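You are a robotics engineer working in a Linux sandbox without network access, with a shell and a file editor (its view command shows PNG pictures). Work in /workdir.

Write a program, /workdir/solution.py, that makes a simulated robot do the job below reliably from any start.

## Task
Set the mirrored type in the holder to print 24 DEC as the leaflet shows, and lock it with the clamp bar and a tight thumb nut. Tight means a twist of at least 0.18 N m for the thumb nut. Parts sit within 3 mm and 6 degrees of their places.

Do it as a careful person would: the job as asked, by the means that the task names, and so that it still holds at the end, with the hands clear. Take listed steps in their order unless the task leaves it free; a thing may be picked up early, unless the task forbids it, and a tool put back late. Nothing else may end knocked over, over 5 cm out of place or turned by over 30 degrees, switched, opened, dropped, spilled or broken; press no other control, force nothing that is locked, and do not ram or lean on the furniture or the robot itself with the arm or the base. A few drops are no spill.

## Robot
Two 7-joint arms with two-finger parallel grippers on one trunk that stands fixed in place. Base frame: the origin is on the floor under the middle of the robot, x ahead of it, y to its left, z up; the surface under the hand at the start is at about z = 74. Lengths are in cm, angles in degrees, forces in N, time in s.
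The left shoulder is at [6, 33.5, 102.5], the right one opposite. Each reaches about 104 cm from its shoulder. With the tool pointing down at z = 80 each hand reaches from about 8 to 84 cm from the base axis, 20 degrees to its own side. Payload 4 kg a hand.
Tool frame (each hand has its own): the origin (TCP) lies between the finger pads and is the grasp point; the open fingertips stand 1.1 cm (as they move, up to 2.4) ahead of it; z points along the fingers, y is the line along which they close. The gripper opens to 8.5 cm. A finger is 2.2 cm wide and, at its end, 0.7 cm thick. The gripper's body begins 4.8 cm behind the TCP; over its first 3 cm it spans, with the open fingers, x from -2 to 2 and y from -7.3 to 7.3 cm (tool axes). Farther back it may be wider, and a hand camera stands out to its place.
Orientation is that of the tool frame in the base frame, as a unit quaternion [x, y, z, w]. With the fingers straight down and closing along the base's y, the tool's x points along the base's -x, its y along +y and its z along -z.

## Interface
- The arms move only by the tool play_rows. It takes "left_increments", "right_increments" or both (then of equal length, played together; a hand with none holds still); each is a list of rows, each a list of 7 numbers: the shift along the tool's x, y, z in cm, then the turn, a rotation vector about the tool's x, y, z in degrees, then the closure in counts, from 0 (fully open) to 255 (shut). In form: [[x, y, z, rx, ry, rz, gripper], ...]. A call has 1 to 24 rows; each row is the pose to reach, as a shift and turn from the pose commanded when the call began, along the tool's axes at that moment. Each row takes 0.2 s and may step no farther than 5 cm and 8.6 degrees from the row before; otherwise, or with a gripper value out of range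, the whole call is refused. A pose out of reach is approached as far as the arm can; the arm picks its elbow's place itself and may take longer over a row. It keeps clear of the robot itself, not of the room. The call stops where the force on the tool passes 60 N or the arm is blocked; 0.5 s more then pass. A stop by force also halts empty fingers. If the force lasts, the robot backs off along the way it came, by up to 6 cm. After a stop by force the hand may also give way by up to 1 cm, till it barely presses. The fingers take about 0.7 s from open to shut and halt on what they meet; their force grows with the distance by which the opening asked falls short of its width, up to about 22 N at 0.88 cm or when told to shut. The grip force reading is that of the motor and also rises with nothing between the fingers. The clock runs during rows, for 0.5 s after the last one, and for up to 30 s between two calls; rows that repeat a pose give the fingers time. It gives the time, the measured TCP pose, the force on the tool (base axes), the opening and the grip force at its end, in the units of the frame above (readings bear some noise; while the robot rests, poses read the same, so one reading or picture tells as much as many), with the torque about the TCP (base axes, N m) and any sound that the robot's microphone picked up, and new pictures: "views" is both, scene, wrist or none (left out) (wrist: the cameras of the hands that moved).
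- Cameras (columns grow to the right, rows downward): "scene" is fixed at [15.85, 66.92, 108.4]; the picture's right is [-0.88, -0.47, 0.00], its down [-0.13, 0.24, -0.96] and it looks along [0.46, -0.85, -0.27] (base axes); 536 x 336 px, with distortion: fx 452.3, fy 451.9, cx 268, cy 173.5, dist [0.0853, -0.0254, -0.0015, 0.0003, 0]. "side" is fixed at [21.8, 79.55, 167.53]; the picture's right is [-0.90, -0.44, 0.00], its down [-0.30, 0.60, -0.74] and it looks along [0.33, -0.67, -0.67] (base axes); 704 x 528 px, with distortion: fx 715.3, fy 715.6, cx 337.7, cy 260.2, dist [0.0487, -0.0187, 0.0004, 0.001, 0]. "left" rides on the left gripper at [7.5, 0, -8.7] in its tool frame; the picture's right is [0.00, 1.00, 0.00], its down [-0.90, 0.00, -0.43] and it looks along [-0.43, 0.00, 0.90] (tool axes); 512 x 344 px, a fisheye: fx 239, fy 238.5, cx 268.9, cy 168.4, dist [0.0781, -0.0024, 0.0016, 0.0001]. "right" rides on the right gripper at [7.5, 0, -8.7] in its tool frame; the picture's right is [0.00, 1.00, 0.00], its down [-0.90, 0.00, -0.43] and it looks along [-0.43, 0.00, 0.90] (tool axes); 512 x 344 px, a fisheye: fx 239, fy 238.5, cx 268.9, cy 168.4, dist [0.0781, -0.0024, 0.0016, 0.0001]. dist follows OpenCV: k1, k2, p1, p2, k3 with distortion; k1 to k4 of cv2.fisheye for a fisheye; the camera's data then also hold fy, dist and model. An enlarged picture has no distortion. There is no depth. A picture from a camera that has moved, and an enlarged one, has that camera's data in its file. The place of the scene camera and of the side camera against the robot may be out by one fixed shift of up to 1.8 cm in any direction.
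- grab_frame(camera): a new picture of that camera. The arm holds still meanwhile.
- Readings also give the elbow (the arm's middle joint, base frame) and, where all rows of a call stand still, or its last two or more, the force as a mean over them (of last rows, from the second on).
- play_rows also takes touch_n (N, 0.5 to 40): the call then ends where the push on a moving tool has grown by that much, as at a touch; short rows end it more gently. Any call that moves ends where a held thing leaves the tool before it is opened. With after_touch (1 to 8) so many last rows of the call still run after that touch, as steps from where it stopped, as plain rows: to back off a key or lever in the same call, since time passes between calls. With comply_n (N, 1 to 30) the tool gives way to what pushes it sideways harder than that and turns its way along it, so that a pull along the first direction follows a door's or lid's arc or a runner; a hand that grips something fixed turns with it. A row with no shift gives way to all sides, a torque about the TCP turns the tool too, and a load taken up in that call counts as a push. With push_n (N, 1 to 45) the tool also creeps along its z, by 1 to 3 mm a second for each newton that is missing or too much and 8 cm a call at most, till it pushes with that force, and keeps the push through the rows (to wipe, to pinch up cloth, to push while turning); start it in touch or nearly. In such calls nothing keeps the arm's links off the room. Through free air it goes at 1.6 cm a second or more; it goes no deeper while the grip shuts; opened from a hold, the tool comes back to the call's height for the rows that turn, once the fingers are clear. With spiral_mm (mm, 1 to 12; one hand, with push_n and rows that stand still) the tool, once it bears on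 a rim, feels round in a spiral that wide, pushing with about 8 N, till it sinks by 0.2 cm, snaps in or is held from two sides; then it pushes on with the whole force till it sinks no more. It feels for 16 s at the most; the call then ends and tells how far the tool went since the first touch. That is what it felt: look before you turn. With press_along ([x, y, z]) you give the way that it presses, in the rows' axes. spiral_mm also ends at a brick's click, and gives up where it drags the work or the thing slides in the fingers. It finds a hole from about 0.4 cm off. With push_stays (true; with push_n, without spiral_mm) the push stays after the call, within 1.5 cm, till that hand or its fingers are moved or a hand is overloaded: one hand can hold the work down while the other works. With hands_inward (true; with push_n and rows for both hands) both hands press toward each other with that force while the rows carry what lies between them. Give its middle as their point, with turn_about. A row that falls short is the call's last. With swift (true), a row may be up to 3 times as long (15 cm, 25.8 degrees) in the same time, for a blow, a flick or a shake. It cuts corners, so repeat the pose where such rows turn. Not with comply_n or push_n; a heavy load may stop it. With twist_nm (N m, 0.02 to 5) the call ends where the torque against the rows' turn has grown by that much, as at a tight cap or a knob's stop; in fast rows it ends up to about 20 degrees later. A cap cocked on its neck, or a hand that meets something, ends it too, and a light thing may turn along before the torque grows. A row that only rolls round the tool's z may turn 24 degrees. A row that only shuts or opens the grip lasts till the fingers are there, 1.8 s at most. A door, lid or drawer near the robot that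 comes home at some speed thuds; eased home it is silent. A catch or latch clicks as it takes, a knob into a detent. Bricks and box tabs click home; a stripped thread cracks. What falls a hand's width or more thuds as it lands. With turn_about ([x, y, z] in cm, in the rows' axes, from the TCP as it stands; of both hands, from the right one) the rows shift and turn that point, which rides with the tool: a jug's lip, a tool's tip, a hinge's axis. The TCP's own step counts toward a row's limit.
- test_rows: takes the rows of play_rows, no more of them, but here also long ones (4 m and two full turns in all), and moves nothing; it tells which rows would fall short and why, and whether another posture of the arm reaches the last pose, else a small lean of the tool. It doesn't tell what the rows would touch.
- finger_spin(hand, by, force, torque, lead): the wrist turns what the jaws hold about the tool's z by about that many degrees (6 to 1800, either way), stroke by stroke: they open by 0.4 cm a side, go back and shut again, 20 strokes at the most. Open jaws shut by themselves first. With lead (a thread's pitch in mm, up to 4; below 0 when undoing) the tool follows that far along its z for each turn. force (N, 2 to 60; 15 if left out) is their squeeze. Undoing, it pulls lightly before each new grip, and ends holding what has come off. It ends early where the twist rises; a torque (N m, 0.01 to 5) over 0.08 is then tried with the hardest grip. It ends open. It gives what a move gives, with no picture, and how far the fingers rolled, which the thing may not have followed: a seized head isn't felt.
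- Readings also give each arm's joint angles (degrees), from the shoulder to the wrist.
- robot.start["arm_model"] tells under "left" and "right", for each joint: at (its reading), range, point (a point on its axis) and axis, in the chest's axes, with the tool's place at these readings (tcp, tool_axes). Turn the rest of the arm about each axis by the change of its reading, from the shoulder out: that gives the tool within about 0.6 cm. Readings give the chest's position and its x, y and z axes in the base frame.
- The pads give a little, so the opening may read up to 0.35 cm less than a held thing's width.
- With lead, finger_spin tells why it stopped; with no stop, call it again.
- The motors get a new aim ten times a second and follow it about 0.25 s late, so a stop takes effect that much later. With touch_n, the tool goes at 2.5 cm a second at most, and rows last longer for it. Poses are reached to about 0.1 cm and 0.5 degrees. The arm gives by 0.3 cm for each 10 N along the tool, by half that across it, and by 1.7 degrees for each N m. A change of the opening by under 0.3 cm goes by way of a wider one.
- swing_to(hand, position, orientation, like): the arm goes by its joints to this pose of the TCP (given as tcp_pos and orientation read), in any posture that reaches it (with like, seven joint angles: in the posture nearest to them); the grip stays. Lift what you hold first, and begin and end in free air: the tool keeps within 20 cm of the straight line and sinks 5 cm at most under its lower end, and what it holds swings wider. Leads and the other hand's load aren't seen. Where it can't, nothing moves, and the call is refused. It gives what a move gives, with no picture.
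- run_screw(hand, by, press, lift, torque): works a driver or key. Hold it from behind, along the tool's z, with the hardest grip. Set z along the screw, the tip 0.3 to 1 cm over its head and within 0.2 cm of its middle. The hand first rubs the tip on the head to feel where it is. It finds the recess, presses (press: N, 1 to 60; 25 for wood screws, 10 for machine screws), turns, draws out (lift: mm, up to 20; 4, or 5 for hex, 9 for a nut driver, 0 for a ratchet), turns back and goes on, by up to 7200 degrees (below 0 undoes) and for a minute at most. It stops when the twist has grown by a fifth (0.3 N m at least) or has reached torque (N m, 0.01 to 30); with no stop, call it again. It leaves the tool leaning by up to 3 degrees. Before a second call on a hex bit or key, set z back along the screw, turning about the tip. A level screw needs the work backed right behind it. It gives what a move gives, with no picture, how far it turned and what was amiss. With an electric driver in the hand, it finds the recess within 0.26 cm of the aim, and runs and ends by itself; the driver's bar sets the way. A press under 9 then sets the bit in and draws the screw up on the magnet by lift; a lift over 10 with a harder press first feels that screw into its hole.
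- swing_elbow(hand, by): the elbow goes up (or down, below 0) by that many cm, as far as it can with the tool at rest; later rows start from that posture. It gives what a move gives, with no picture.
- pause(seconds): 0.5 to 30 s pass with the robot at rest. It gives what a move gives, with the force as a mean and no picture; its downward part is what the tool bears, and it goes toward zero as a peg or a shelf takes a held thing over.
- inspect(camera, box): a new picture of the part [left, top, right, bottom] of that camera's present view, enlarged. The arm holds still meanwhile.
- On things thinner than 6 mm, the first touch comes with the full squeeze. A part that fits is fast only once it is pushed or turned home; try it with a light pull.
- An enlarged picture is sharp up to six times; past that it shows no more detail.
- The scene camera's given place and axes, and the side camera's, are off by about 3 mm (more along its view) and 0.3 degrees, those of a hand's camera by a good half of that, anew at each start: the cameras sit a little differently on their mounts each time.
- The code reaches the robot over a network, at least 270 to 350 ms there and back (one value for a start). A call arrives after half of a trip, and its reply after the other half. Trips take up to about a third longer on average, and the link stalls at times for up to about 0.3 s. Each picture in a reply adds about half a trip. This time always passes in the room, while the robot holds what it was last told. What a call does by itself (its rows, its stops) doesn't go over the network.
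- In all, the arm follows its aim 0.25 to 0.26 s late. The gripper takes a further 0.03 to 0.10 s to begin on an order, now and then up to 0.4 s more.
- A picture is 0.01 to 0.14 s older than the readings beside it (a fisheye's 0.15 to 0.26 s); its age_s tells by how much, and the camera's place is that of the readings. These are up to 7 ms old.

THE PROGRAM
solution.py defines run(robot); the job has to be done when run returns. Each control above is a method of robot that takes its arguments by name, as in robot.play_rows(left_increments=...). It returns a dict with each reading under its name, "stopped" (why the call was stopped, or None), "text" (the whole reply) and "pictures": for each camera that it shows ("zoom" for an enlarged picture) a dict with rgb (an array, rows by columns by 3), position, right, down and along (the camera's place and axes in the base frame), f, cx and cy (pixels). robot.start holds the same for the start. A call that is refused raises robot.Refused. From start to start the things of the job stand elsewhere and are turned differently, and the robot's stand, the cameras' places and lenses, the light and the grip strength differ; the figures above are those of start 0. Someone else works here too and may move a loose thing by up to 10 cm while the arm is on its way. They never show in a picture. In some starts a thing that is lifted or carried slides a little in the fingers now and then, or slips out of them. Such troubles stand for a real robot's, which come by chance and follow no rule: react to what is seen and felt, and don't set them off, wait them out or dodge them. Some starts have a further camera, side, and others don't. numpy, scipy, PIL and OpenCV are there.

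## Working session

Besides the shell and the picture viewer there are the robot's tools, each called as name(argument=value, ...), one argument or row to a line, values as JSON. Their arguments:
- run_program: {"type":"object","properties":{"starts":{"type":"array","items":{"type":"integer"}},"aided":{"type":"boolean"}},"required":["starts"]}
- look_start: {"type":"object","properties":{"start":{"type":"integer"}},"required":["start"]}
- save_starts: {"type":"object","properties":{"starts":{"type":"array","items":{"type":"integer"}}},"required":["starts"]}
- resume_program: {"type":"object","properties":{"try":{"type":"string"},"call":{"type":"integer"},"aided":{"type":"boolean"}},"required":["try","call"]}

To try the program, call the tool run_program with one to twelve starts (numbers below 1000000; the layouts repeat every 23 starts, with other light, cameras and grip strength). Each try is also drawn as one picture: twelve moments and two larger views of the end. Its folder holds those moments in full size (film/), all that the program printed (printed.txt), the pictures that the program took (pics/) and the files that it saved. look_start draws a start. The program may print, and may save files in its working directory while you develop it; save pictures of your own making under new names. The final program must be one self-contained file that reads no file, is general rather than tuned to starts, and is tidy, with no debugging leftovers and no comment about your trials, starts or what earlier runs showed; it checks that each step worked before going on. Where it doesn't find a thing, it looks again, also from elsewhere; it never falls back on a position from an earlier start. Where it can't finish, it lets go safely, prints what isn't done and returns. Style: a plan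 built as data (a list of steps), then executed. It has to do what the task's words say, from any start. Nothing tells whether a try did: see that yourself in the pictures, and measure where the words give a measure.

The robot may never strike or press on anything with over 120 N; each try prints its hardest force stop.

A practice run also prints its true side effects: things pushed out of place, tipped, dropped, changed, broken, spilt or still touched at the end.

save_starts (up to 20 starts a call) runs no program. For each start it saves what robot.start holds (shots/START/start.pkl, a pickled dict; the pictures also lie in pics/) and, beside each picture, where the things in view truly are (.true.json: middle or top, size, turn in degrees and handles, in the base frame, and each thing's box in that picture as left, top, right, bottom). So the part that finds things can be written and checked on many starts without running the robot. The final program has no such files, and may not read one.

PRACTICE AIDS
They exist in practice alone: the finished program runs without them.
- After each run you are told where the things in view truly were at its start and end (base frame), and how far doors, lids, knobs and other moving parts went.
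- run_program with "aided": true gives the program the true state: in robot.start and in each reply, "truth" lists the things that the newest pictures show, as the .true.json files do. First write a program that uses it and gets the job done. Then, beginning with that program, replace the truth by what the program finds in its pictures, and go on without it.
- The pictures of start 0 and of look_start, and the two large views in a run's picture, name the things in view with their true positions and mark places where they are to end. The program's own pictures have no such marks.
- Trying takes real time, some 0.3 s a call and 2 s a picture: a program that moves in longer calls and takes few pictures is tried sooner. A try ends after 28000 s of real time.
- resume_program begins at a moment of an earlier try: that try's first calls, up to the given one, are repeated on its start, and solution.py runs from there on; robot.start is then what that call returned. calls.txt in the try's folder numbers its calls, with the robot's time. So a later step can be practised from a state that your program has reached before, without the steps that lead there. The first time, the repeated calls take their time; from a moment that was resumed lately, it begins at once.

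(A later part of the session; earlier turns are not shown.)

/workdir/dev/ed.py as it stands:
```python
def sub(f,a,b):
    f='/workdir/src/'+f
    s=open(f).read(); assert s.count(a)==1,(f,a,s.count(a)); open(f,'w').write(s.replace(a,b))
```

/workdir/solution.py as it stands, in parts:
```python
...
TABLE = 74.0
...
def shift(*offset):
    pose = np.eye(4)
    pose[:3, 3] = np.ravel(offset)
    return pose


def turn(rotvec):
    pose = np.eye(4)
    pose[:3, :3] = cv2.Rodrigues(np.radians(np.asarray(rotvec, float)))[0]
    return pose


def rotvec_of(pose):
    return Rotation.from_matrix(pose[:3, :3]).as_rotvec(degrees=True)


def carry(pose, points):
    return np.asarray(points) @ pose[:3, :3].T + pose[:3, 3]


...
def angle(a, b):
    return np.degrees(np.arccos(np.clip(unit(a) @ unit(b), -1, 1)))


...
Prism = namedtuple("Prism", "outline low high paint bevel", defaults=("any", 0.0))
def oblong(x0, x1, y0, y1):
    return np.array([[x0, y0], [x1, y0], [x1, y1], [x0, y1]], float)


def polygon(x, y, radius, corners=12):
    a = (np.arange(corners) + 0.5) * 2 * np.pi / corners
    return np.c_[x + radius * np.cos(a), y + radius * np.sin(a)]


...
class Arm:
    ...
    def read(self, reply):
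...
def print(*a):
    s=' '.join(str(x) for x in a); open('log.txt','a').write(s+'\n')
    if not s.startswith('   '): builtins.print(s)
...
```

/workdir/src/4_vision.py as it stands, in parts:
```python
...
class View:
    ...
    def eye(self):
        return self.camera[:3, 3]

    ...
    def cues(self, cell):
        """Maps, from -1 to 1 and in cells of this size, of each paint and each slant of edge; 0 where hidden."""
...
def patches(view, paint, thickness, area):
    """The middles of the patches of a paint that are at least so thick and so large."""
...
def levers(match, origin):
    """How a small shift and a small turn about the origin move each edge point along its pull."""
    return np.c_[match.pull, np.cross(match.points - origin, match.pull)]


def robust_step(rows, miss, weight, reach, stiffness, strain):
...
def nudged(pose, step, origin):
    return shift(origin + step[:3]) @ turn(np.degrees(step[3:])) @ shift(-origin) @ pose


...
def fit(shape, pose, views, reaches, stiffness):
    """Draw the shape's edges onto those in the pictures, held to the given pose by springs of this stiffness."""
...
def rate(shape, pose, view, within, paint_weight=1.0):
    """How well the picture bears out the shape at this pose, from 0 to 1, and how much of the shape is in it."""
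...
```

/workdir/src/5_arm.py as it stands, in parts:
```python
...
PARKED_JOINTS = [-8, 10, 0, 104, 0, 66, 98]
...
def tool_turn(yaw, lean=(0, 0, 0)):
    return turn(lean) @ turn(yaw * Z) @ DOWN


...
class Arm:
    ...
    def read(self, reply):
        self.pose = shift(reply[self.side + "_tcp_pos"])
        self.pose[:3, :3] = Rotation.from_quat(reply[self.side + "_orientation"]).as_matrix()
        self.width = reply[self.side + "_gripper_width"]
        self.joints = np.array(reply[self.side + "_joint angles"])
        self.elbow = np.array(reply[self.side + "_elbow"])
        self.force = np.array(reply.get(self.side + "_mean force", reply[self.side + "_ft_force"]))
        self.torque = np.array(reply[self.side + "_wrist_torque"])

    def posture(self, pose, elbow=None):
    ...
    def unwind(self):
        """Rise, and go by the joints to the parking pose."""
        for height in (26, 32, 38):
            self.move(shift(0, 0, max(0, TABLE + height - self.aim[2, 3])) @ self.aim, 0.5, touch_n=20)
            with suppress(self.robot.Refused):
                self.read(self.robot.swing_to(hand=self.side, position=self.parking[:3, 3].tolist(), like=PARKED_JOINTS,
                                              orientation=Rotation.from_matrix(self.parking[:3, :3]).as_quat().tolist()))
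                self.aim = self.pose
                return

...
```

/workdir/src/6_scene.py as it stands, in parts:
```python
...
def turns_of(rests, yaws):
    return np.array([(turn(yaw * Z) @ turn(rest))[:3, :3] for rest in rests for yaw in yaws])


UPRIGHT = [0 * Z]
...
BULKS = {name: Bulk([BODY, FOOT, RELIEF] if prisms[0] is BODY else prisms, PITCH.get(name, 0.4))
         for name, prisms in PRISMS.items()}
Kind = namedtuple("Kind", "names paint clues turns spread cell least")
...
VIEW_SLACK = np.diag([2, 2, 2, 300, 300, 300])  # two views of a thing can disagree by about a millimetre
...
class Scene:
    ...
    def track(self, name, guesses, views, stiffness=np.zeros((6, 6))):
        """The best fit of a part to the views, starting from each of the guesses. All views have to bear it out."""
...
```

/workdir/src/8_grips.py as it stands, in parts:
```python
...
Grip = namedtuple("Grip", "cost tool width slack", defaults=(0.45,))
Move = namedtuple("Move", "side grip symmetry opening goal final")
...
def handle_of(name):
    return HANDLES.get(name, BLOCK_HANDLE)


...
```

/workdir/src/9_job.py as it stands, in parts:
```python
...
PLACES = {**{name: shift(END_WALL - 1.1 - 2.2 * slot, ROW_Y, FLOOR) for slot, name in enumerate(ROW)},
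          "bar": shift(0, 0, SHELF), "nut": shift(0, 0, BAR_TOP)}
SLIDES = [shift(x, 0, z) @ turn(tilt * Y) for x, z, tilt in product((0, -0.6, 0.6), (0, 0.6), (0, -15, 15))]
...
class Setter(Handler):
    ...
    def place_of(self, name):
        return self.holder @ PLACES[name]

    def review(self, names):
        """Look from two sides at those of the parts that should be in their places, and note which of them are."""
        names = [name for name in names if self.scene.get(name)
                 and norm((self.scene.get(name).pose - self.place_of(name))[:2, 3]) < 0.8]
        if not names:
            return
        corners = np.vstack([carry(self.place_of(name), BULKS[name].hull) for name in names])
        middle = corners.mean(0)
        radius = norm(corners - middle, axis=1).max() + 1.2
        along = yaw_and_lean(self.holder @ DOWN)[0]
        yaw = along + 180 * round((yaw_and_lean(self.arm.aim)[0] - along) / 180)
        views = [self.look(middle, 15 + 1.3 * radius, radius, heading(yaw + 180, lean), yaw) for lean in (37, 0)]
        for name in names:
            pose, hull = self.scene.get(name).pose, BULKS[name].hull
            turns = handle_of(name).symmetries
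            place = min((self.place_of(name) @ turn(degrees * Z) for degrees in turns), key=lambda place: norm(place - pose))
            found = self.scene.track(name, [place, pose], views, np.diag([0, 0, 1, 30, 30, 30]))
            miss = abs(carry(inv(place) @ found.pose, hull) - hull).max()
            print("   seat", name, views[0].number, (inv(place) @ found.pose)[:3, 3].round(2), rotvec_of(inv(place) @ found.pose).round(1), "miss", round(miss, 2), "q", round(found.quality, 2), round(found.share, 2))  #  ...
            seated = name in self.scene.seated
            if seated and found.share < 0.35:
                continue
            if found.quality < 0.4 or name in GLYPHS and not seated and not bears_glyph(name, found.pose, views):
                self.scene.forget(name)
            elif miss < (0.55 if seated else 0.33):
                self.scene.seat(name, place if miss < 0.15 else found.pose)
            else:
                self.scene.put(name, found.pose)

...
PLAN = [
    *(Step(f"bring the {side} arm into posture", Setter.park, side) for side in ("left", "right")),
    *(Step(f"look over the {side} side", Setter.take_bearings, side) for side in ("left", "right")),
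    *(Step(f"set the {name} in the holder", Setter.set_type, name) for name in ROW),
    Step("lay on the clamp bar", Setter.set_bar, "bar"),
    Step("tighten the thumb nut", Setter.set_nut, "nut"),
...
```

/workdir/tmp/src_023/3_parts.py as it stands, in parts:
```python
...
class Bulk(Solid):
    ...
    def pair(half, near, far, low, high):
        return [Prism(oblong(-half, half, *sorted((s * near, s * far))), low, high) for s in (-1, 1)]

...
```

```bash
cd /workdir && cat > dev/final.py <<'EOF'
import glob, ast, re, sys
parts = []
for f in sorted(glob.glob('/workdir/src/[1-9]*.py')):
    lines = [l for l in open(f).read().split('\n') if not l.endswith('# DEV')]
    parts.append('\n'.join(lines).strip('\n'))
text = '\n\n\n'.join(parts) + '\n'
tree = ast.parse(text)
open(sys.argv[1] if len(sys.argv) > 1 else '/workdir/solution.py', 'w').write(text)
for i, l in enumerate(text.split('\n'), 1):
    if len(l) > 120: print('long', i, len(l), l.strip()[:150])
    if l != l.rstrip(): print('trailing', i)
# unused names
defs = []
for n in ast.walk(tree):
    if isinstance(n, (ast.FunctionDef, ast.ClassDef)): defs.append(n.name)
    elif isinstance(n, ast.Name) and isinstance(n.ctx, ast.Store): defs.append(n.id)
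    elif isinstance(n, ast.Attribute) and isinstance(n.ctx, ast.Store): defs.append(n.attr)
    elif isinstance(n, ast.alias): defs.append(n.asname or n.name)
    elif isinstance(n, ast.arg): defs.append(n.arg)
uses = {n.id for n in ast.walk(tree) if isinstance(n, ast.Name) and isinstance(n.ctx, ast.Load)} | {n.attr for n in ast.walk(tree) if isinstance(n, ast.Attribute) and isinstance(n.ctx, ast.Load)}
print('unused', sorted(set(defs) - uses))
import builtins
print('undefined', sorted({n.id for n in ast.walk(tree) if isinstance(n, ast.Name) and isinstance(n.ctx, ast.Load)} - set(defs) - set(dir(builtins)) - {'error'}))
# unused locals / args per function
for fn in ast.walk(tree):
    if isinstance(fn, ast.FunctionDef):
        st = {n.id for n in ast.walk(fn) if isinstance(n, ast.Name) and isinstance(n.ctx, ast.Store)} | {a.arg for a in fn.args.args}
        ld = {n.id for n in ast.walk(fn) if isinstance(n, ast.Name) and isinstance(n.ctx, ast.Load)}
        u = st - ld - {'_'}
        if u: print('unused local', fn.name, u)
print(len(text.split('\n')), 'lines')
EOF
python dev/final.py tmp/final.py
```

```text
long 232 124 BAR = [Prism(oblong(-6.58, 6.58, -1.89, 1.89), 0, 1.08, "brass")] + [Prism(polygon(x, 0, 0.36), 1, 1.1) for x in (-5, 0, 5)]
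long 279 122 fingers = pair(1.1, inner, inner + 0.7, tip - 3.8, tip) + pair(0.75, inner + 0.7, inner + 1.35, tip - 3.8, tip - 0.55)
long 450 123 column, row = (np.clip(moved[k] / np.maximum(moved[2], 0.1), 0, cues.shape[2 - k] - 1).astype(int) for k in (0, 1))
long 514 123 pose = nudged(pose, robust_step(levers(match, origin), match.miss, match.weight, reach, stiffness, strain), origin)
long 540 123 for reach, trust in ((0.15, 1.0), (0.3, 0.3), (0.2, 0.2), (0.15, 0.15), (0.1, 0.1), (0.08, 0.08), *[(0.06, 0.06)] * 2):
long 636 125 return {self.side + "_increments": [[*map(float, s[:3, 3]), *map(float, rotvec_of(s)), self.closure] for s in steps]}
long 694 121 @ tool_turn(yaw + t * twist, lean + t * (end_lean - lean)) for t in np.arange(1, count + 1) / count]
long 714 121 orientation=Rotation.from_matrix(self.parking[:3, :3]).as_quat().tolist()))
long 775 122 NAVY = Kind(["mat"], "navy", lambda view: patches(view, "navy", 2, 100), turns_of(UPRIGHT, range(0, 180, 4)), 6, 0.3, 0.6)
long 821 121 return [shift(1.2 * Z) @ turn(way) @ shift(-1.2 * Z) for way in Rotation.create_group(group).as_rotvec(degrees=True)]
long 955 122 ratings = [rate(shape, fit(shape, pose, [view], (0.12, 0.06), VIEW_SLACK), view, 0.05, 0.5) for view in views]
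long 1254 128 cost = grip.cost + 0.5 * lean + 4 * (side != in_use) + 0.03 * angle(tool[:3, 0], self.arms[side].aim[:3, 0])
long 1263 126 gaps = [BULKS[thing.name].gaps(carry(inv(thing.pose), [[*spot, TABLE + 0.5]])).min() + 2.5 * (thing.name == "mat")
long 1323 122 return Move(arm.side, Grip(0, inv(thing.pose) @ pose, 0), np.eye(4), 0, shift(offset) @ thing.pose, False)
long 1446 124 """Get the part into a hand, by way of free spots if need be, with a grip that suits one of the places. Gives it."""
long 1465 122 """See how the part sits in the fingers now, and tell whether it showed. It can slide in the plane of the pads."""
long 1473 137 slid = self.scene.track(name, [arm.pose @ slide @ held for slide in SLIDES[:1 if found.quality > 0.65 else None]], [view], loose)
long 1559 125 place = min((self.place_of(name) @ turn(degrees * Z) for degrees in turns), key=lambda place: norm(place - pose))
long 1588 122 """From this height lower the part to a goal, and on by up to this depth. If it catches, lift it and try again."""
long 1726 127 return [step for step in PLAN if not (step.subject in setter.scene.seated if step.subject in PLACES else step in done)]
unused ['_', 'run', 'torque']
undefined []
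unused local reaches {'self'}
1747 lines
```

```bash
cd /workdir && cp -r src tmp/src_before_tidy && cat dev/ed.py && grep -n "\.torque" dev/hook.py dev/run*.py; cd dev && python - <<'EOF'
from ed import sub
sub('3_parts.py', '''BAR = [Prism(oblong(-6.58, 6.58, -1.89, 1.89), 0, 1.08, "brass")] + [Prism(polygon(x, 0, 0.36), 1, 1.1) for x in (-5, 0, 5)]''',
'''BAR = [Prism(oblong(-6.58, 6.58, -1.89, 1.89), 0, 1.08, "brass"),
       *(Prism(polygon(x, 0, 0.36), 1, 1.1) for x in (-5, 0, 5))]''')
sub('3_parts.py', '''    fingers = pair(1.1, inner, inner + 0.7, tip - 3.8, tip) + pair(0.75, inner + 0.7, inner + 1.35, tip - 3.8, tip - 0.55)
''', '''    fingers = [*pair(1.1, inner, inner + 0.7, tip - 3.8, tip),
               *pair(0.75, inner + 0.7, inner + 1.35, tip - 3.8, tip - 0.55)]
''')
sub('4_vision.py', '''        column, row = (np.clip(moved[k] / np.maximum(moved[2], 0.1), 0, cues.shape[2 - k] - 1).astype(int) for k in (0, 1))
''', '''        depth = np.maximum(moved[2], 0.1)
        column, row = (np.clip(moved[k] / depth, 0, cues.shape[2 - k] - 1).astype(int) for k in (0, 1))
''')
sub('4_vision.py', '''        pose = nudged(pose, robust_step(levers(match, origin), match.miss, match.weight, reach, stiffness, strain), origin)
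''', '''        step = robust_step(levers(match, origin), match.miss, match.weight, reach, stiffness, strain)
        pose = nudged(pose, step, origin)
''')
sub('4_vision.py', '''    for reach, trust in ((0.15, 1.0), (0.3, 0.3), (0.2, 0.2), (0.15, 0.15), (0.1, 0.1), (0.08, 0.08), *[(0.06, 0.06)] * 2):
''', '''    for reach, trust in [(0.15, 1.0)] + [(reach, reach) for reach in (0.3, 0.2, 0.15, 0.1, 0.08, 0.06, 0.06)]:
''')
sub('5_arm.py', '''        self.torque = np.array(reply[self.side + "_wrist_torque"])
''', '')
sub('5_arm.py', '''        return {self.side + "_increments": [[*map(float, s[:3, 3]), *map(float, rotvec_of(s)), self.closure] for s in steps]}
''', '''        rows = [[*map(float, step[:3, 3]), *map(float, rotvec_of(step)), self.closure] for step in steps]
        return {self.side + "_increments": rows}
''')
sub('5_arm.py', '''                     @ tool_turn(yaw + t * twist, lean + t * (end_lean - lean)) for t in np.arange(1, count + 1) / count]
''', '''                     @ tool_turn(yaw + t * twist, lean + t * (end_lean - lean))
                     for t in np.arange(1, count + 1) / count]
''')
sub('5_arm.py', '''        for height in (26, 32, 38):
''', '''        goal = {"position": self.parking[:3, 3].tolist(),
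                "orientation": Rotation.from_matrix(self.parking[:3, :3]).as_quat().tolist()}
        for height in (26, 32, 38):
''')
sub('5_arm.py', '''                self.read(self.robot.swing_to(hand=self.side, position=self.parking[:3, 3].tolist(), like=PARKED_JOINTS,
                                              orientation=Rotation.from_matrix(self.parking[:3, :3]).as_quat().tolist()))
''', '''                self.read(self.robot.swing_to(hand=self.side, like=PARKED_JOINTS, **goal))
''')
sub('6_scene.py', '''NAVY = Kind(["mat"], "navy", lambda view: patches(view, "navy", 2, 100), turns_of(UPRIGHT, range(0, 180, 4)), 6, 0.3, 0.6)
''', '''NAVY = Kind(["mat"], "navy", lambda view: patches(view, "navy", 2, 100),
            turns_of(UPRIGHT, range(0, 180, 4)), 6, 0.3, 0.6)
''')
sub('6_scene.py', '''    return [shift(1.2 * Z) @ turn(way) @ shift(-1.2 * Z) for way in Rotation.create_group(group).as_rotvec(degrees=True)]
''', '''    ways = Rotation.create_group(group).as_rotvec(degrees=True)
    return [shift(1.2 * Z) @ turn(way) @ shift(-1.2 * Z) for way in ways]
''')
sub('6_scene.py', '''            ratings = [rate(shape, fit(shape, pose, [view], (0.12, 0.06), VIEW_SLACK), view, 0.05, 0.5) for view in views]
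''', '''            ratings = [rate(shape, fit(shape, pose, [view], (0.12, 0.06), VIEW_SLACK), view, 0.05, 0.5)
                       for view in views]
''')
sub('8_grips.py', '''                    cost = grip.cost + 0.5 * lean + 4 * (side != in_use) + 0.03 * angle(tool[:3, 0], self.arms[side].aim[:3, 0])
''', '''                    twist = angle(tool[:3, 0], self.arms[side].aim[:3, 0])
                    cost = grip.cost + 0.5 * lean + 4 * (side != in_use) + 0.03 * twist
''')
sub('8_grips.py', '''            gaps = [BULKS[thing.name].gaps(carry(inv(thing.pose), [[*spot, TABLE + 0.5]])).min() + 2.5 * (thing.name == "mat")
''', '''            point = [[*spot, TABLE + 0.5]]
            gaps = [BULKS[thing.name].gaps(carry(inv(thing.pose), point)).min() + 2.5 * (thing.name == "mat")
''')
sub('8_grips.py', '''                return Move(arm.side, Grip(0, inv(thing.pose) @ pose, 0), np.eye(4), 0, shift(offset) @ thing.pose, False)
''', '''                grip = Grip(0, inv(thing.pose) @ pose, 0)
                return Move(arm.side, grip, np.eye(4), 0, shift(offset) @ thing.pose, False)
''')
sub('9_job.py', '''"""Get the part into a hand, by way of free spots if need be, with a grip that suits one of the places. Gives it."""''',
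 '''"""Take the part, by way of free spots if need be, with a grip that suits one of the places. Gives that one."""''')
sub('9_job.py', '''"""See how the part sits in the fingers now, and tell whether it showed. It can slide in the plane of the pads."""''',
 '''"""See how the part sits in the fingers now, and tell whether it showed. It can slide between the pads."""''')
sub('9_job.py', '''        slid = self.scene.track(name, [arm.pose @ slide @ held for slide in SLIDES[:1 if found.quality > 0.65 else None]], [view], loose)
''', '''        slides = SLIDES[:1] if found.quality > 0.65 else SLIDES
        slid = self.scene.track(name, [arm.pose @ slide @ held for slide in slides], [view], loose)
''')
sub('9_job.py', '''            turns = handle_of(name).symmetries
            place = min((self.place_of(name) @ turn(degrees * Z) for degrees in turns), key=lambda place: norm(place - pose))
''', '''            places = [self.place_of(name) @ turn(degrees * Z) for degrees in handle_of(name).symmetries]
            place = min(places, key=lambda place: norm(place - pose))
''')
sub('9_job.py', '''"""From this height lower the part to a goal, and on by up to this depth. If it catches, lift it and try again."""''',
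 '''"""From this height lower the part to a goal, and on by up to this depth. If it catches, try again."""''')
sub('9_job.py', '''        return [step for step in PLAN if not (step.subject in setter.scene.seated if step.subject in PLACES else step in done)]
''', '''        return [step for step in PLAN
                if not (step.subject in setter.scene.seated if step.subject in PLACES else step in done)]
''')
EOF
cd /workdir && python dev/final.py && python -c "
import time; t=time.time(); import solution; print('import', round(time.time()-t,1))"; grep -n "print(\|open(\|DEV\|traceback\|_n\[\|\.number\|truth" solution.py; grep -n "#" solution.py
```

```text
def sub(f,a,b):
    f='/workdir/src/'+f
    s=open(f).read(); assert s.count(a)==1,(f,a,s.count(a)); open(f,'w').write(s.replace(a,b))
unused ['_', 'run']
undefined []
unused local reaches {'self'}
1761 lines
import 2.2
1247:    def can_open(self, name, pose, width, margin=0.1):
1252:        return self.reaches(arm, pose) and self.can_open(name, pose, width)
1285:            if not self.can_open(name, shift(0, 0, TABLE) @ rest @ grip.tool, grip.width + 0.7):
1595:        if not (shows and self.arm.reaches(tool, 0.1) and self.planner.can_open(name, tool, width, -0.12)):
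1752:            print(mishaps[-1])
1754:        print("Done: the type is set and locked.")
1759:        print(f"While letting go: {error}.")
1760:    print("Not done: " + "; ".join(step.label for step in remaining()) + ".")
23:# ---------------------------------------------------------------- geometry
82:# ---------------------------------------------------------------- shapes
213:# The mirrored glyphs as lines, seen from above with the block's foot at the top.
239:# The holder's frame lies on the table under the stud, with x along the row and y toward the back.
290:# ---------------------------------------------------------------- vision
292:SLANTS = 8  # edge directions told apart in a search
562:# ---------------------------------------------------------------- arms
750:# ---------------------------------------------------------------- finding things
786:VIEW_SLACK = np.diag([2, 2, 2, 300, 300, 300])  # two views of a thing can disagree by about a millimetre
977:# ---------------------------------------------------------------- looking about
1163:# ---------------------------------------------------------------- choosing how to take a part
1165:# A grip is the tool's pose in the part's frame; a move takes a part with it to a goal, or drags it if its opening is 0.
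1168:# A handle tells where a part may be pinched, and how it may be left halfway to being the right way up.
1351:# ---------------------------------------------------------------- handling
1353:ROW = ("2", "4", "spacer", "D", "E", "C")  # mirrored type reads from the right end of the holder
1355:BAR_DROP = 1.72  # how high the type keeps the fingers, and so the bar, over the bar's place
1356:TWIST = 0.25  # N m, with a margin over the 0.18 that counts as tight
1719:# ---------------------------------------------------------------- the plan
```

run_program(
  starts=[12,13,14,15,16,17],
)

```text
start 12: the program ran to its end; ended at 917 s after 395 calls; force stops 0; side effects: none; picture: runs/032_start12/film.png
truly, at the start (base frame, cm): letter c block middle [56.3, -1.1, 75.5], turned 143.0 degrees; letter d block middle [44.2, 30.2, 75.5], turned -172.0 degrees; letter e block middle [56.8, 8.6, 75.5], turned -120.0 degrees; figure two block middle [79.4, -2.5, 75.5], turned 8.0 degrees; blank spacer middle [76.7, -15.6, 75.2], turned 42.0 degrees; figure four block middle [61.8, -21.6, 76.1], turned 89.0 degrees; clamp bar middle [75.7, 13.3, 74.5], turned 74.0 degrees; thumb nut middle [54.6, -6.3, 75.3], turned -63.0 degrees; figure five block middle [60.3, -16.5, 76.1], turned -87.0 degrees; letter a block middle [60.3, 21.5, 76.1], turned -88.0 degrees; figure six block middle [66.9, -25.5, 76.1], turned -85.0 degrees; letter n block middle [60.3, 33.5, 76.1], turned -87.0 degrees
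truly, at the end (base frame, cm): letter c block middle [63.8, 7.9, 77.1], turned -90.0 degrees; letter d block middle [63.8, 3.5, 77.1], turned -90.0 degrees; letter e block middle [63.8, 5.7, 77.1], turned -90.0 degrees; figure two block middle [63.8, -3.1, 77.1], turned -90.0 degrees; blank spacer middle [63.8, 1.3, 76.8], turned -90.0 degrees; figure four block middle [63.8, -0.9, 77.1], turned -90.0 degrees; clamp bar middle [66.7, 2.5, 77.1], turned 90.0 degrees; thumb nut middle [66.7, 2.5, 79.0], turned 176.0 degrees; letter n block middle [60.3, 33.5, 76.1], turned -87.0 degrees; letter a block middle [60.3, 21.5, 76.1], turned -88.0 degrees; figure six block middle [66.9, -25.5, 76.1], turned -85.0 degrees; figure five block middle [60.3, -16.5, 76.1], turned -87.0 degrees
Could not set the spacer in the holder: the right arm stopped on its way: stopped in row 9 (right hand): the held thing left the tool; the commanded pose is now the measured one.
Done: the type is set and locked.

start 13: the program ran to its end; ended at 872 s after 378 calls; force stops 0; side effects: none; picture: runs/032_start13/film.png
truly, at the start (base frame, cm): letter c block middle [58.3, 6.6, 75.5], turned -78.0 degrees; letter d block middle [73.2, 30.6, 75.1], turned -56.0 degrees; letter e block middle [56.2, 0.0, 75.5], turned 149.0 degrees; figure two block middle [49.2, -37.0, 75.5], turned -175.0 degrees; blank spacer middle [71.7, -24.3, 75.6], turned 136.0 degrees; figure four block middle [55.5, -27.0, 76.1], turned 30.0 degrees; clamp bar middle [75.6, -6.4, 74.5], turned 134.0 degrees; thumb nut middle [69.1, 7.3, 75.3], turned 25.0 degrees; figure five block middle [60.3, -21.5, 76.1], turned -87.0 degrees; figure six block middle [66.9, -30.5, 76.1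], turned -85.0 degrees; letter a block middle [60.3, 16.5, 76.1], turned -88.0 degrees; letter n block middle [60.3, 28.5, 76.1], turned -87.0 degrees
truly, at the end (base frame, cm): letter c block middle [63.8, 3.0, 77.1], turned -91.0 degrees; letter d block middle [63.8, -1.5, 77.1], turned -90.0 degrees; letter e block middle [63.8, 0.7, 77.1], turned -90.0 degrees; figure two block middle [63.8, -8.1, 77.1], turned -90.0 degrees; blank spacer middle [63.8, -3.7, 76.8], turned -90.0 degrees; figure four block middle [63.8, -5.9, 77.1], turned -90.0 degrees; clamp bar middle [66.7, -2.5, 77.1], turned -90.0 degrees; thumb nut middle [66.7, -2.5, 79.0], turned 28.0 degrees; letter n block middle [60.3, 28.5, 76.1], turned -87.0 degrees; figure five block middle [60.3, -21.5, 76.1], turned -87.0 degrees; figure six block middle [66.9, -30.5, 76.1], turned -85.0 degrees; letter a block middle [60.3, 16.5, 76.1], turned -88.0 degrees
Done: the type is set and locked.

start 14: the program ran to its end; ended at 757 s after 320 calls; force stops 0; side effects: none; picture: runs/032_start14/film.png
truly, at the start (base frame, cm): letter c block middle [65.5, 9.0, 75.5], turned 23.0 degrees; letter d block middle [48.2, 9.7, 75.5], turned 57.0 degrees; letter e block middle [54.4, -13.9, 75.5], turned -142.0 degrees; figure two block middle [70.5, -38.2, 75.5], turned -136.0 degrees; blank spacer middle [43.0, -14.7, 75.2], turned 162.0 degrees; figure four block middle [71.8, -6.0, 75.5], turned 121.0 degrees; clamp bar middle [46.9, -2.7, 74.5], turned 157.0 degrees; thumb nut middle [70.1, -12.2, 75.3], turned 28.0 degrees; letter a block middle [55.3, 16.5, 76.1], turned -88.0 degrees; letter n block middle [55.3, 28.5, 76.1], turned -87.0 degrees; figure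 five block middle [55.3, -21.5, 76.1], turned -87.0 degrees; figure six block middle [61.9, -30.5, 76.1], turned -85.0 degrees
truly, at the end (base frame, cm): letter c block middle [58.8, 3.0, 77.1], turned -90.0 degrees; letter d block middle [58.8, -1.4, 77.1], turned -90.0 degrees; letter e block middle [58.8, 0.8, 77.1], turned -90.0 degrees; figure two block middle [58.8, -8.1, 77.1], turned -90.0 degrees; blank spacer middle [58.8, -3.7, 76.8], turned -90.0 degrees; figure four block middle [58.8, -5.9, 77.1], turned -90.0 degrees; clamp bar middle [61.7, -2.5, 77.1], turned -90.0 degrees; thumb nut middle [61.7, -2.5, 79.0], turned -93.0 degrees; letter n block middle [55.3, 28.5, 76.1], turned -87.0 degrees; figure five block middle [55.3, -21.5, 76.1], turned -87.0 degrees; figure six block middle [61.9, -30.5, 76.1], turned -85.0 degrees; letter a block middle [55.3, 16.5, 76.1], turned -88.0 degrees
Done: the type is set and locked.

start 15: the program ran to its end; ended at 884 s after 372 calls; force stops 0; side effects: none; picture: runs/032_start15/film.png
truly, at the start (base frame, cm): letter c block middle [78.2, 30.4, 75.1], turned -156.0 degrees; letter d block middle [51.9, -0.1, 75.5], turned 92.0 degrees; letter e block middle [59.4, -3.5, 75.5], turned -78.0 degrees; figure two block middle [45.5, -6.8, 75.5], turned 41.0 degrees; blank spacer middle [59.5, -37.8, 75.5], turned 80.0 degrees; figure four block middle [60.9, -9.0, 75.5], turned 19.0 degrees; clamp bar middle [81.2, -18.5, 74.5], turned -70.0 degrees; thumb nut middle [76.8, -29.7, 75.3], turned 120.0 degrees; letter a block middle [65.3, 16.5, 76.1], turned -88.0 degrees; letter n block middle [65.3, 28.5, 76.1], turned -87.0 degrees; figure five block middle [65.3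, -21.5, 76.1], turned -87.0 degrees; figure six block middle [71.9, -30.5, 76.1], turned -85.0 degrees
truly, at the end (base frame, cm): letter c block middle [68.8, 2.9, 77.1], turned -90.0 degrees; letter d block middle [68.8, -1.5, 77.1], turned -90.0 degrees; letter e block middle [68.8, 0.7, 77.1], turned -90.0 degrees; figure two block middle [68.8, -8.1, 77.1], turned -90.0 degrees; blank spacer middle [68.8, -3.7, 76.8], turned -90.0 degrees; figure four block middle [68.8, -5.9, 77.1], turned -90.0 degrees; clamp bar middle [71.7, -2.5, 77.1], turned -90.0 degrees; thumb nut middle [71.7, -2.5, 79.0], turned -119.0 degrees; letter n block middle [65.3, 28.5, 76.1], turned -87.0 degrees; figure five block middle [65.3, -21.5, 76.1], turned -87.0 degrees; figure six block middle [71.9, -30.5, 76.1], turned -85.0 degrees; letter a block middle [65.3, 16.5, 76.1], turned -88.0 degrees
Done: the type is set and locked.

start 16: the program ran to its end; ended at 994 s after 425 calls; force stops 0; side effects: none; picture: runs/032_start16/film.png
truly, at the start (base frame, cm): letter c block middle [47.8, 15.5, 75.5], turned -10.0 degrees; letter d block middle [75.8, 46.7, 75.5], turned 75.0 degrees; letter e block middle [71.5, 18.9, 75.5], turned 56.0 degrees; figure two block middle [61.4, -24.2, 76.1], turned -68.0 degrees; blank spacer middle [48.1, -9.5, 75.2], turned 2.0 degrees; figure four block middle [55.7, 3.5, 75.5], turned -171.0 degrees; clamp bar middle [75.6, 8.1, 74.5], turned 91.0 degrees; thumb nut middle [76.5, -5.7, 75.3], turned -161.0 degrees; figure five block middle [60.3, -11.5, 76.1], turned -87.0 degrees; letter a block middle [60.3, 26.5, 76.1], turned -88.0 degrees; letter n block middle [60.3, 38.5, 76.1], turned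 -87.0 degrees; figure six block middle [66.9, -20.5, 76.1], turned -85.0 degrees
truly, at the end (base frame, cm): letter c block middle [63.8, 12.9, 77.1], turned -90.0 degrees; letter d block middle [63.8, 8.5, 77.1], turned -90.0 degrees; letter e block middle [63.9, 10.7, 77.1], turned -90.0 degrees; figure two block middle [63.8, 1.9, 77.1], turned -90.0 degrees; blank spacer middle [63.8, 6.3, 76.8], turned -90.0 degrees; figure four block middle [63.8, 4.1, 77.1], turned -90.0 degrees; clamp bar middle [66.7, 7.5, 77.1], turned -90.0 degrees; thumb nut middle [66.7, 7.5, 79.0], turned 146.0 degrees; letter n block middle [60.3, 38.5, 76.1], turned -87.0 degrees; letter a block middle [60.3, 26.5, 76.1], turned -88.0 degrees; figure six block middle [66.9, -20.5, 76.1], turned -85.0 degrees; figure five block middle [60.3, -11.5, 76.1], turned -87.0 degrees
Could not set the E in the holder: the left arm stopped on its way: stopped in row 8 (left hand): the held thing left the tool; the commanded pose is now the measured one.
Could not set the E in the holder: the left arm stopped on its way: stopped in row 11 (left hand): the held thing left the tool; the commanded pose is now the measured one.
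Done: the type is set and locked.

start 17: the program ran to its end; ended at 848 s after 355 calls; force stops 0; side effects: none; picture: runs/032_start17/film.png
truly, at the start (base frame, cm): letter c block middle [52.4, 14.1, 75.5], turned -148.0 degrees; letter d block middle [72.9, 10.4, 75.5], turned 148.0 degrees; letter e block middle [64.6, 20.2, 75.1], turned 150.0 degrees; figure two block middle [42.2, -21.3, 75.5], turned -72.0 degrees; blank spacer middle [49.6, -9.5, 75.6], turned -162.0 degrees; figure four block middle [67.0, -7.0, 75.5], turned -127.0 degrees; clamp bar middle [44.6, 7.0, 74.5], turned -105.0 degrees; thumb nut middle [68.1, 7.8, 75.3], turned -173.0 degrees; letter a block middle [55.3, 26.5, 76.1], turned -88.0 degrees; letter n block middle [55.3, 38.5, 76.1], turned -87.0 degrees; figure five block middle [55.3, -11.5, 76.1], turned -87.0 degrees; figure six block middle [61.9, -20.5, 76.1], turned -85.0 degrees
truly, at the end (base frame, cm): letter c block middle [58.8, 12.9, 77.1], turned -90.0 degrees; letter d block middle [58.8, 8.5, 77.1], turned -90.0 degrees; letter e block middle [58.8, 10.7, 77.1], turned -90.0 degrees; figure two block middle [58.8, 1.9, 77.1], turned -90.0 degrees; blank spacer middle [58.8, 6.3, 76.8], turned -90.0 degrees; figure four block middle [58.8, 4.1, 77.1], turned -90.0 degrees; clamp bar middle [61.7, 7.5, 77.1], turned 90.0 degrees; thumb nut middle [61.7, 7.5, 79.0], turned 33.0 degrees; letter n block middle [55.3, 38.5, 76.1], turned -87.0 degrees; letter a block middle [55.3, 26.5, 76.1], turned -88.0 degrees; figure six block middle [61.9, -20.5, 76.1], turned -85.0 degrees; figure five block middle [55.3, -11.5, 76.1], turned -87.0 degrees
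Done: the type is set and locked.
```

View /workdir/runs/032_start16/film.png

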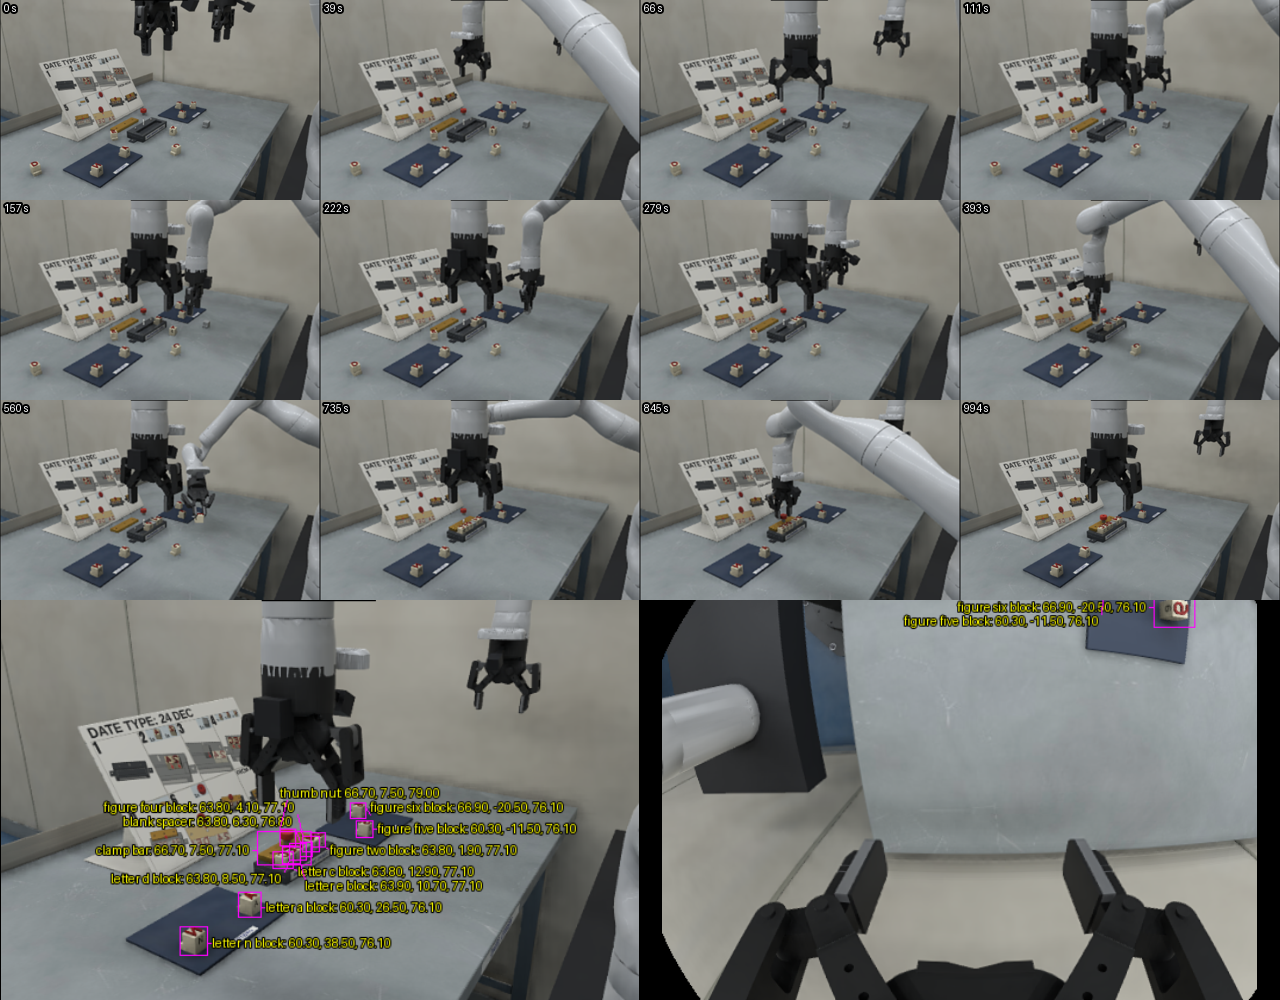

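```bash
cd /workdir && ls runs/032_start16 runs/032_start16/film | head -40; grep -n -i "left the tool\|thud\|sound" runs/032_start16/calls.txt runs/032_start12/calls.txt | cut -c1-260 | head; head -5 runs/032_start16/calls.txt | cut -c1-260
```

```text
runs/032_start16:
calls.txt
film
film.png
pics
printed.txt
solution.py

runs/032_start16/film:
00_0s.png
01_39s.png
02_66s.png
03_111s.png
04_157s.png
05_222s.png
06_279s.png
07_393s.png
08_560s.png
09_735s.png
10_845s.png
11_994s.png
1 3.5 s play_rows
2 7.1 s play_rows
3 8.6 s play_rows
4 11.1 s play_rows
5 11.4 s inspect
```

run_program(
  starts=[18,19,20,21,22],
)

```text
start 18: the program ran to its end; ended at 1012 s after 515 calls; force stops 0; side effects: none; picture: runs/033_start18/film.png
truly, at the start (base frame, cm): letter c block middle [51.3, -2.9, 75.5], turned -2.0 degrees; letter d block middle [61.1, 13.8, 76.1], turned -142.0 degrees; letter e block middle [70.8, 14.8, 75.5], turned 1.0 degrees; figure two block middle [56.0, -31.3, 76.1], turned -60.0 degrees; blank spacer middle [41.8, -17.7, 75.2], turned -76.0 degrees; figure four block middle [47.7, -28.3, 75.1], turned 41.0 degrees; clamp bar middle [71.0, -5.6, 74.5], turned 72.0 degrees; thumb nut middle [45.6, -2.4, 75.3], turned -119.0 degrees; figure five block middle [55.3, -21.5, 76.1], turned -87.0 degrees; figure six block middle [61.9, -30.5, 76.1], turned -85.0 degrees; letter a block middle [55.3, 16.5, 76.1], turned -88.0 degrees; letter n block middle [55.3, 28.5, 76.1], turned -87.0 degrees
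truly, at the end (base frame, cm): letter c block middle [51.3, -2.9, 75.5], turned -2.0 degrees; letter d block middle [61.1, 13.8, 76.1], turned -142.0 degrees; letter e block middle [70.8, 14.8, 75.5], turned 1.0 degrees; figure two block middle [58.8, -8.1, 77.1], turned -90.0 degrees; blank spacer middle [41.8, -17.7, 75.2], turned -76.0 degrees; figure four block middle [47.7, -28.3, 75.1], turned 41.0 degrees; clamp bar middle [71.0, -5.6, 74.5], turned 72.0 degrees; thumb nut middle [45.6, -2.4, 75.3], turned -119.0 degrees; figure five block middle [55.3, -21.5, 76.1], turned -87.0 degrees; figure six block middle [61.9, -30.5, 76.1], turned -85.0 degrees; letter n block middle [55.3, 28.5, 76.1], turned -87.0 degrees; letter a block middle [55.3, 16.5, 76.1], turned -88.0 degrees
Could not set the 4 in the holder: 4 could not be measured.
Could not set the 4 in the holder: 4 could not be measured.
Could not set the 4 in the holder: 4 could not be measured.
Could not set the 4 in the holder: 4 could not be measured.
Could not set the 4 in the holder: 4 could not be measured.
Could not set the 4 in the holder: 4 could not be measured.
Not done: set the 4 in the holder; set the spacer in the holder; set the D in the holder; set the E in the holder; set the C in the holder; lay on the clamp bar; tighten the thumb nut; take the left hand clear; take the right hand clear.

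start 19: the program ran to its end; ended at 795 s after 333 calls; force stops 0; side effects: none; picture: runs/033_start19/film.png
truly, at the start (base frame, cm): letter c block middle [64.5, 23.7, 75.5], turned 8.0 degrees; letter d block middle [70.0, 35.6, 75.5], turned 140.0 degrees; letter e block middle [49.0, 14.8, 75.5], turned 86.0 degrees; figure two block middle [41.5, 1.3, 75.5], turned -167.0 degrees; blank spacer middle [74.4, 6.0, 75.2], turned 68.0 degrees; figure four block middle [69.1, -10.7, 75.5], turned 138.0 degrees; clamp bar middle [70.6, 19.6, 74.5], turned -83.0 degrees; thumb nut middle [66.9, 5.6, 75.3], turned 22.0 degrees; letter a block middle [55.3, 31.5, 76.1], turned -88.0 degrees; letter n block middle [55.3, 43.5, 76.1], turned -87.0 degrees; figure five block middle [55.3, -6.5, 76.1], turned -87.0 degrees; figure six block middle [61.9, -15.5, 76.1], turned -85.0 degrees
truly, at the end (base frame, cm): letter c block middle [58.8, 17.9, 77.1], turned -90.0 degrees; letter d block middle [58.8, 13.5, 77.1], turned -90.0 degrees; letter e block middle [58.9, 15.7, 77.1], turned -90.0 degrees; figure two block middle [58.8, 6.9, 77.1], turned -90.0 degrees; blank spacer middle [58.9, 11.3, 76.8], turned -90.0 degrees; figure four block middle [58.8, 9.1, 77.1], turned -90.0 degrees; clamp bar middle [61.7, 12.5, 77.1], turned 90.0 degrees; thumb nut middle [61.7, 12.5, 79.0], turned -151.0 degrees; letter n block middle [55.3, 43.5, 76.1], turned -87.0 degrees; letter a block middle [55.3, 31.5, 76.1], turned -88.0 degrees; figure six block middle [61.9, -15.5, 76.1], turned -85.0 degrees; figure five block middle [55.3, -6.5, 76.1], turned -87.0 degrees
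Done: the type is set and locked.

start 20: the program ran to its end; ended at 804 s after 335 calls; force stops 0; side effects: none; picture: runs/033_start20/film.png
truly, at the start (base frame, cm): letter c block middle [43.1, 7.5, 75.5], turned 15.0 degrees; letter d block middle [51.2, 21.4, 76.1], turned -1.0 degrees; letter e block middle [77.9, 20.6, 75.5], turned 33.0 degrees; figure two block middle [50.3, -42.6, 75.5], turned -160.0 degrees; blank spacer middle [46.8, -33.2, 75.2], turned -66.0 degrees; figure four block middle [49.3, -6.1, 75.5], turned 170.0 degrees; clamp bar middle [70.4, -22.8, 74.5], turned 102.0 degrees; thumb nut middle [49.9, -0.7, 75.3], turned 62.0 degrees; figure six block middle [61.9, -30.5, 76.1], turned -85.0 degrees; figure five block middle [55.3, -21.5, 76.1], turned -87.0 degrees; letter a block middle [55.3, 16.5, 76.1], turned -88.0 degrees; letter n block middle [55.3, 28.5, 76.1], turned -87.0 degrees
truly, at the end (base frame, cm): letter c block middle [58.8, 2.9, 77.1], turned -90.0 degrees; letter d block middle [58.8, -1.5, 77.1], turned -90.0 degrees; letter e block middle [58.8, 0.7, 77.1], turned -90.0 degrees; figure two block middle [58.8, -8.1, 77.1], turned -90.0 degrees; blank spacer middle [58.8, -3.7, 76.8], turned -90.0 degrees; figure four block middle [58.8, -5.9, 77.1], turned -90.0 degrees; clamp bar middle [61.7, -2.5, 77.1], turned 90.0 degrees; thumb nut middle [61.7, -2.5, 79.0], turned -31.0 degrees; letter n block middle [55.3, 28.5, 76.1], turned -87.0 degrees; figure five block middle [55.3, -21.5, 76.1], turned -87.0 degrees; figure six block middle [61.9, -30.5, 76.1], turned -85.0 degrees; letter a block middle [55.3, 16.5, 76.1], turned -88.0 degrees
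Could not set the E in the holder: the fingers did not close on E.
Done: the type is set and locked.

start 21: the program ran to its end; ended at 880 s after 375 calls; force stops 0; side effects: none; picture: runs/033_start21/film.png
truly, at the start (base frame, cm): letter c block middle [72.3, 41.6, 75.5], turned -148.0 degrees; letter d block middle [71.4, 33.2, 75.5], turned 113.0 degrees; letter e block middle [79.0, 30.3, 75.5], turned 163.0 degrees; figure two block middle [51.9, -34.7, 75.5], turned -138.0 degrees; blank spacer middle [36.0, -23.7, 75.2], turned 167.0 degrees; figure four block middle [54.1, -0.3, 75.5], turned 79.0 degrees; clamp bar middle [43.3, 11.2, 74.5], turned 155.0 degrees; thumb nut middle [47.8, 20.7, 75.3], turned 158.0 degrees; letter n block middle [55.3, 38.5, 76.1], turned -87.0 degrees; figure five block middle [55.3, -11.5, 76.1], turned -87.0 degrees; letter a block middle [55.3, 26.5, 76.1], turned -88.0 degrees; figure six block middle [61.9, -20.5, 76.1], turned -85.0 degrees; leaflet middle [82.7, 3.2, 87.3], turned -106.0 degrees
truly, at the end (base frame, cm): letter c block middle [58.8, 12.9, 77.1], turned -90.0 degrees; letter d block middle [58.8, 8.5, 77.1], turned -90.0 degrees; letter e block middle [58.8, 10.7, 77.1], turned -90.0 degrees; figure two block middle [58.8, 1.9, 77.1], turned -90.0 degrees; blank spacer middle [58.8, 6.3, 76.8], turned -90.0 degrees; figure four block middle [58.8, 4.1, 77.1], turned -90.0 degrees; clamp bar middle [61.7, 7.5, 77.1], turned -90.0 degrees; thumb nut middle [61.7, 7.5, 79.0], turned -1.0 degrees; letter n block middle [55.3, 38.5, 76.1], turned -87.0 degrees; letter a block middle [55.3, 26.5, 76.1], turned -88.0 degrees; figure six block middle [61.9, -20.5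, 76.1], turned -85.0 degrees; figure five block middle [55.3, -11.5, 76.1], turned -87.0 degrees
Could not look over the left side: the holder is not to be seen.
Done: the type is set and locked.

start 22: the program ran to its end; ended at 772 s after 322 calls; force stops 0; side effects: none; picture: runs/033_start22/film.png
truly, at the start (base frame, cm): letter c block middle [55.0, 7.9, 75.5], turned 34.0 degrees; letter d block middle [57.4, 18.1, 75.5], turned -82.0 degrees; letter e block middle [54.6, 32.9, 75.9], turned 107.0 degrees; figure two block middle [58.6, -23.6, 75.8], turned -162.0 degrees; blank spacer middle [52.3, -0.1, 75.2], turned 155.0 degrees; figure four block middle [66.1, -1.9, 75.9], turned -33.0 degrees; clamp bar middle [76.2, 11.2, 74.5], turned 88.0 degrees; thumb nut middle [52.0, 20.8, 75.3], turned 173.0 degrees; letter a block middle [60.3, 31.5, 76.1], turned -88.0 degrees; letter n block middle [60.3, 43.5, 76.1], turned -87.0 degrees; figure five block middle [60.3, -6.5, 76.1], turned -87.0 degrees; figure six block middle [66.9, -15.5, 76.1], turned -85.0 degrees
truly, at the end (base frame, cm): letter c block middle [63.8, 17.9, 77.1], turned -90.0 degrees; letter d block middle [63.8, 13.5, 77.1], turned -90.0 degrees; letter e block middle [63.8, 15.7, 77.1], turned -90.0 degrees; figure two block middle [63.8, 6.9, 77.1], turned -90.0 degrees; blank spacer middle [63.8, 11.3, 76.8], turned -90.0 degrees; figure four block middle [63.8, 9.1, 77.1], turned -90.0 degrees; clamp bar middle [66.7, 12.5, 77.1], turned 90.0 degrees; thumb nut middle [66.7, 12.5, 79.0], turned 60.0 degrees; letter n block middle [60.3, 43.5, 76.1], turned -87.0 degrees; letter a block middle [60.3, 31.5, 76.1], turned -88.0 degrees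; figure six block middle [66.9, -15.5, 76.1], turned -85.0 degrees; figure five block middle [60.3, -6.5, 76.1], turned -87.0 degrees
Done: the type is set and locked.
```

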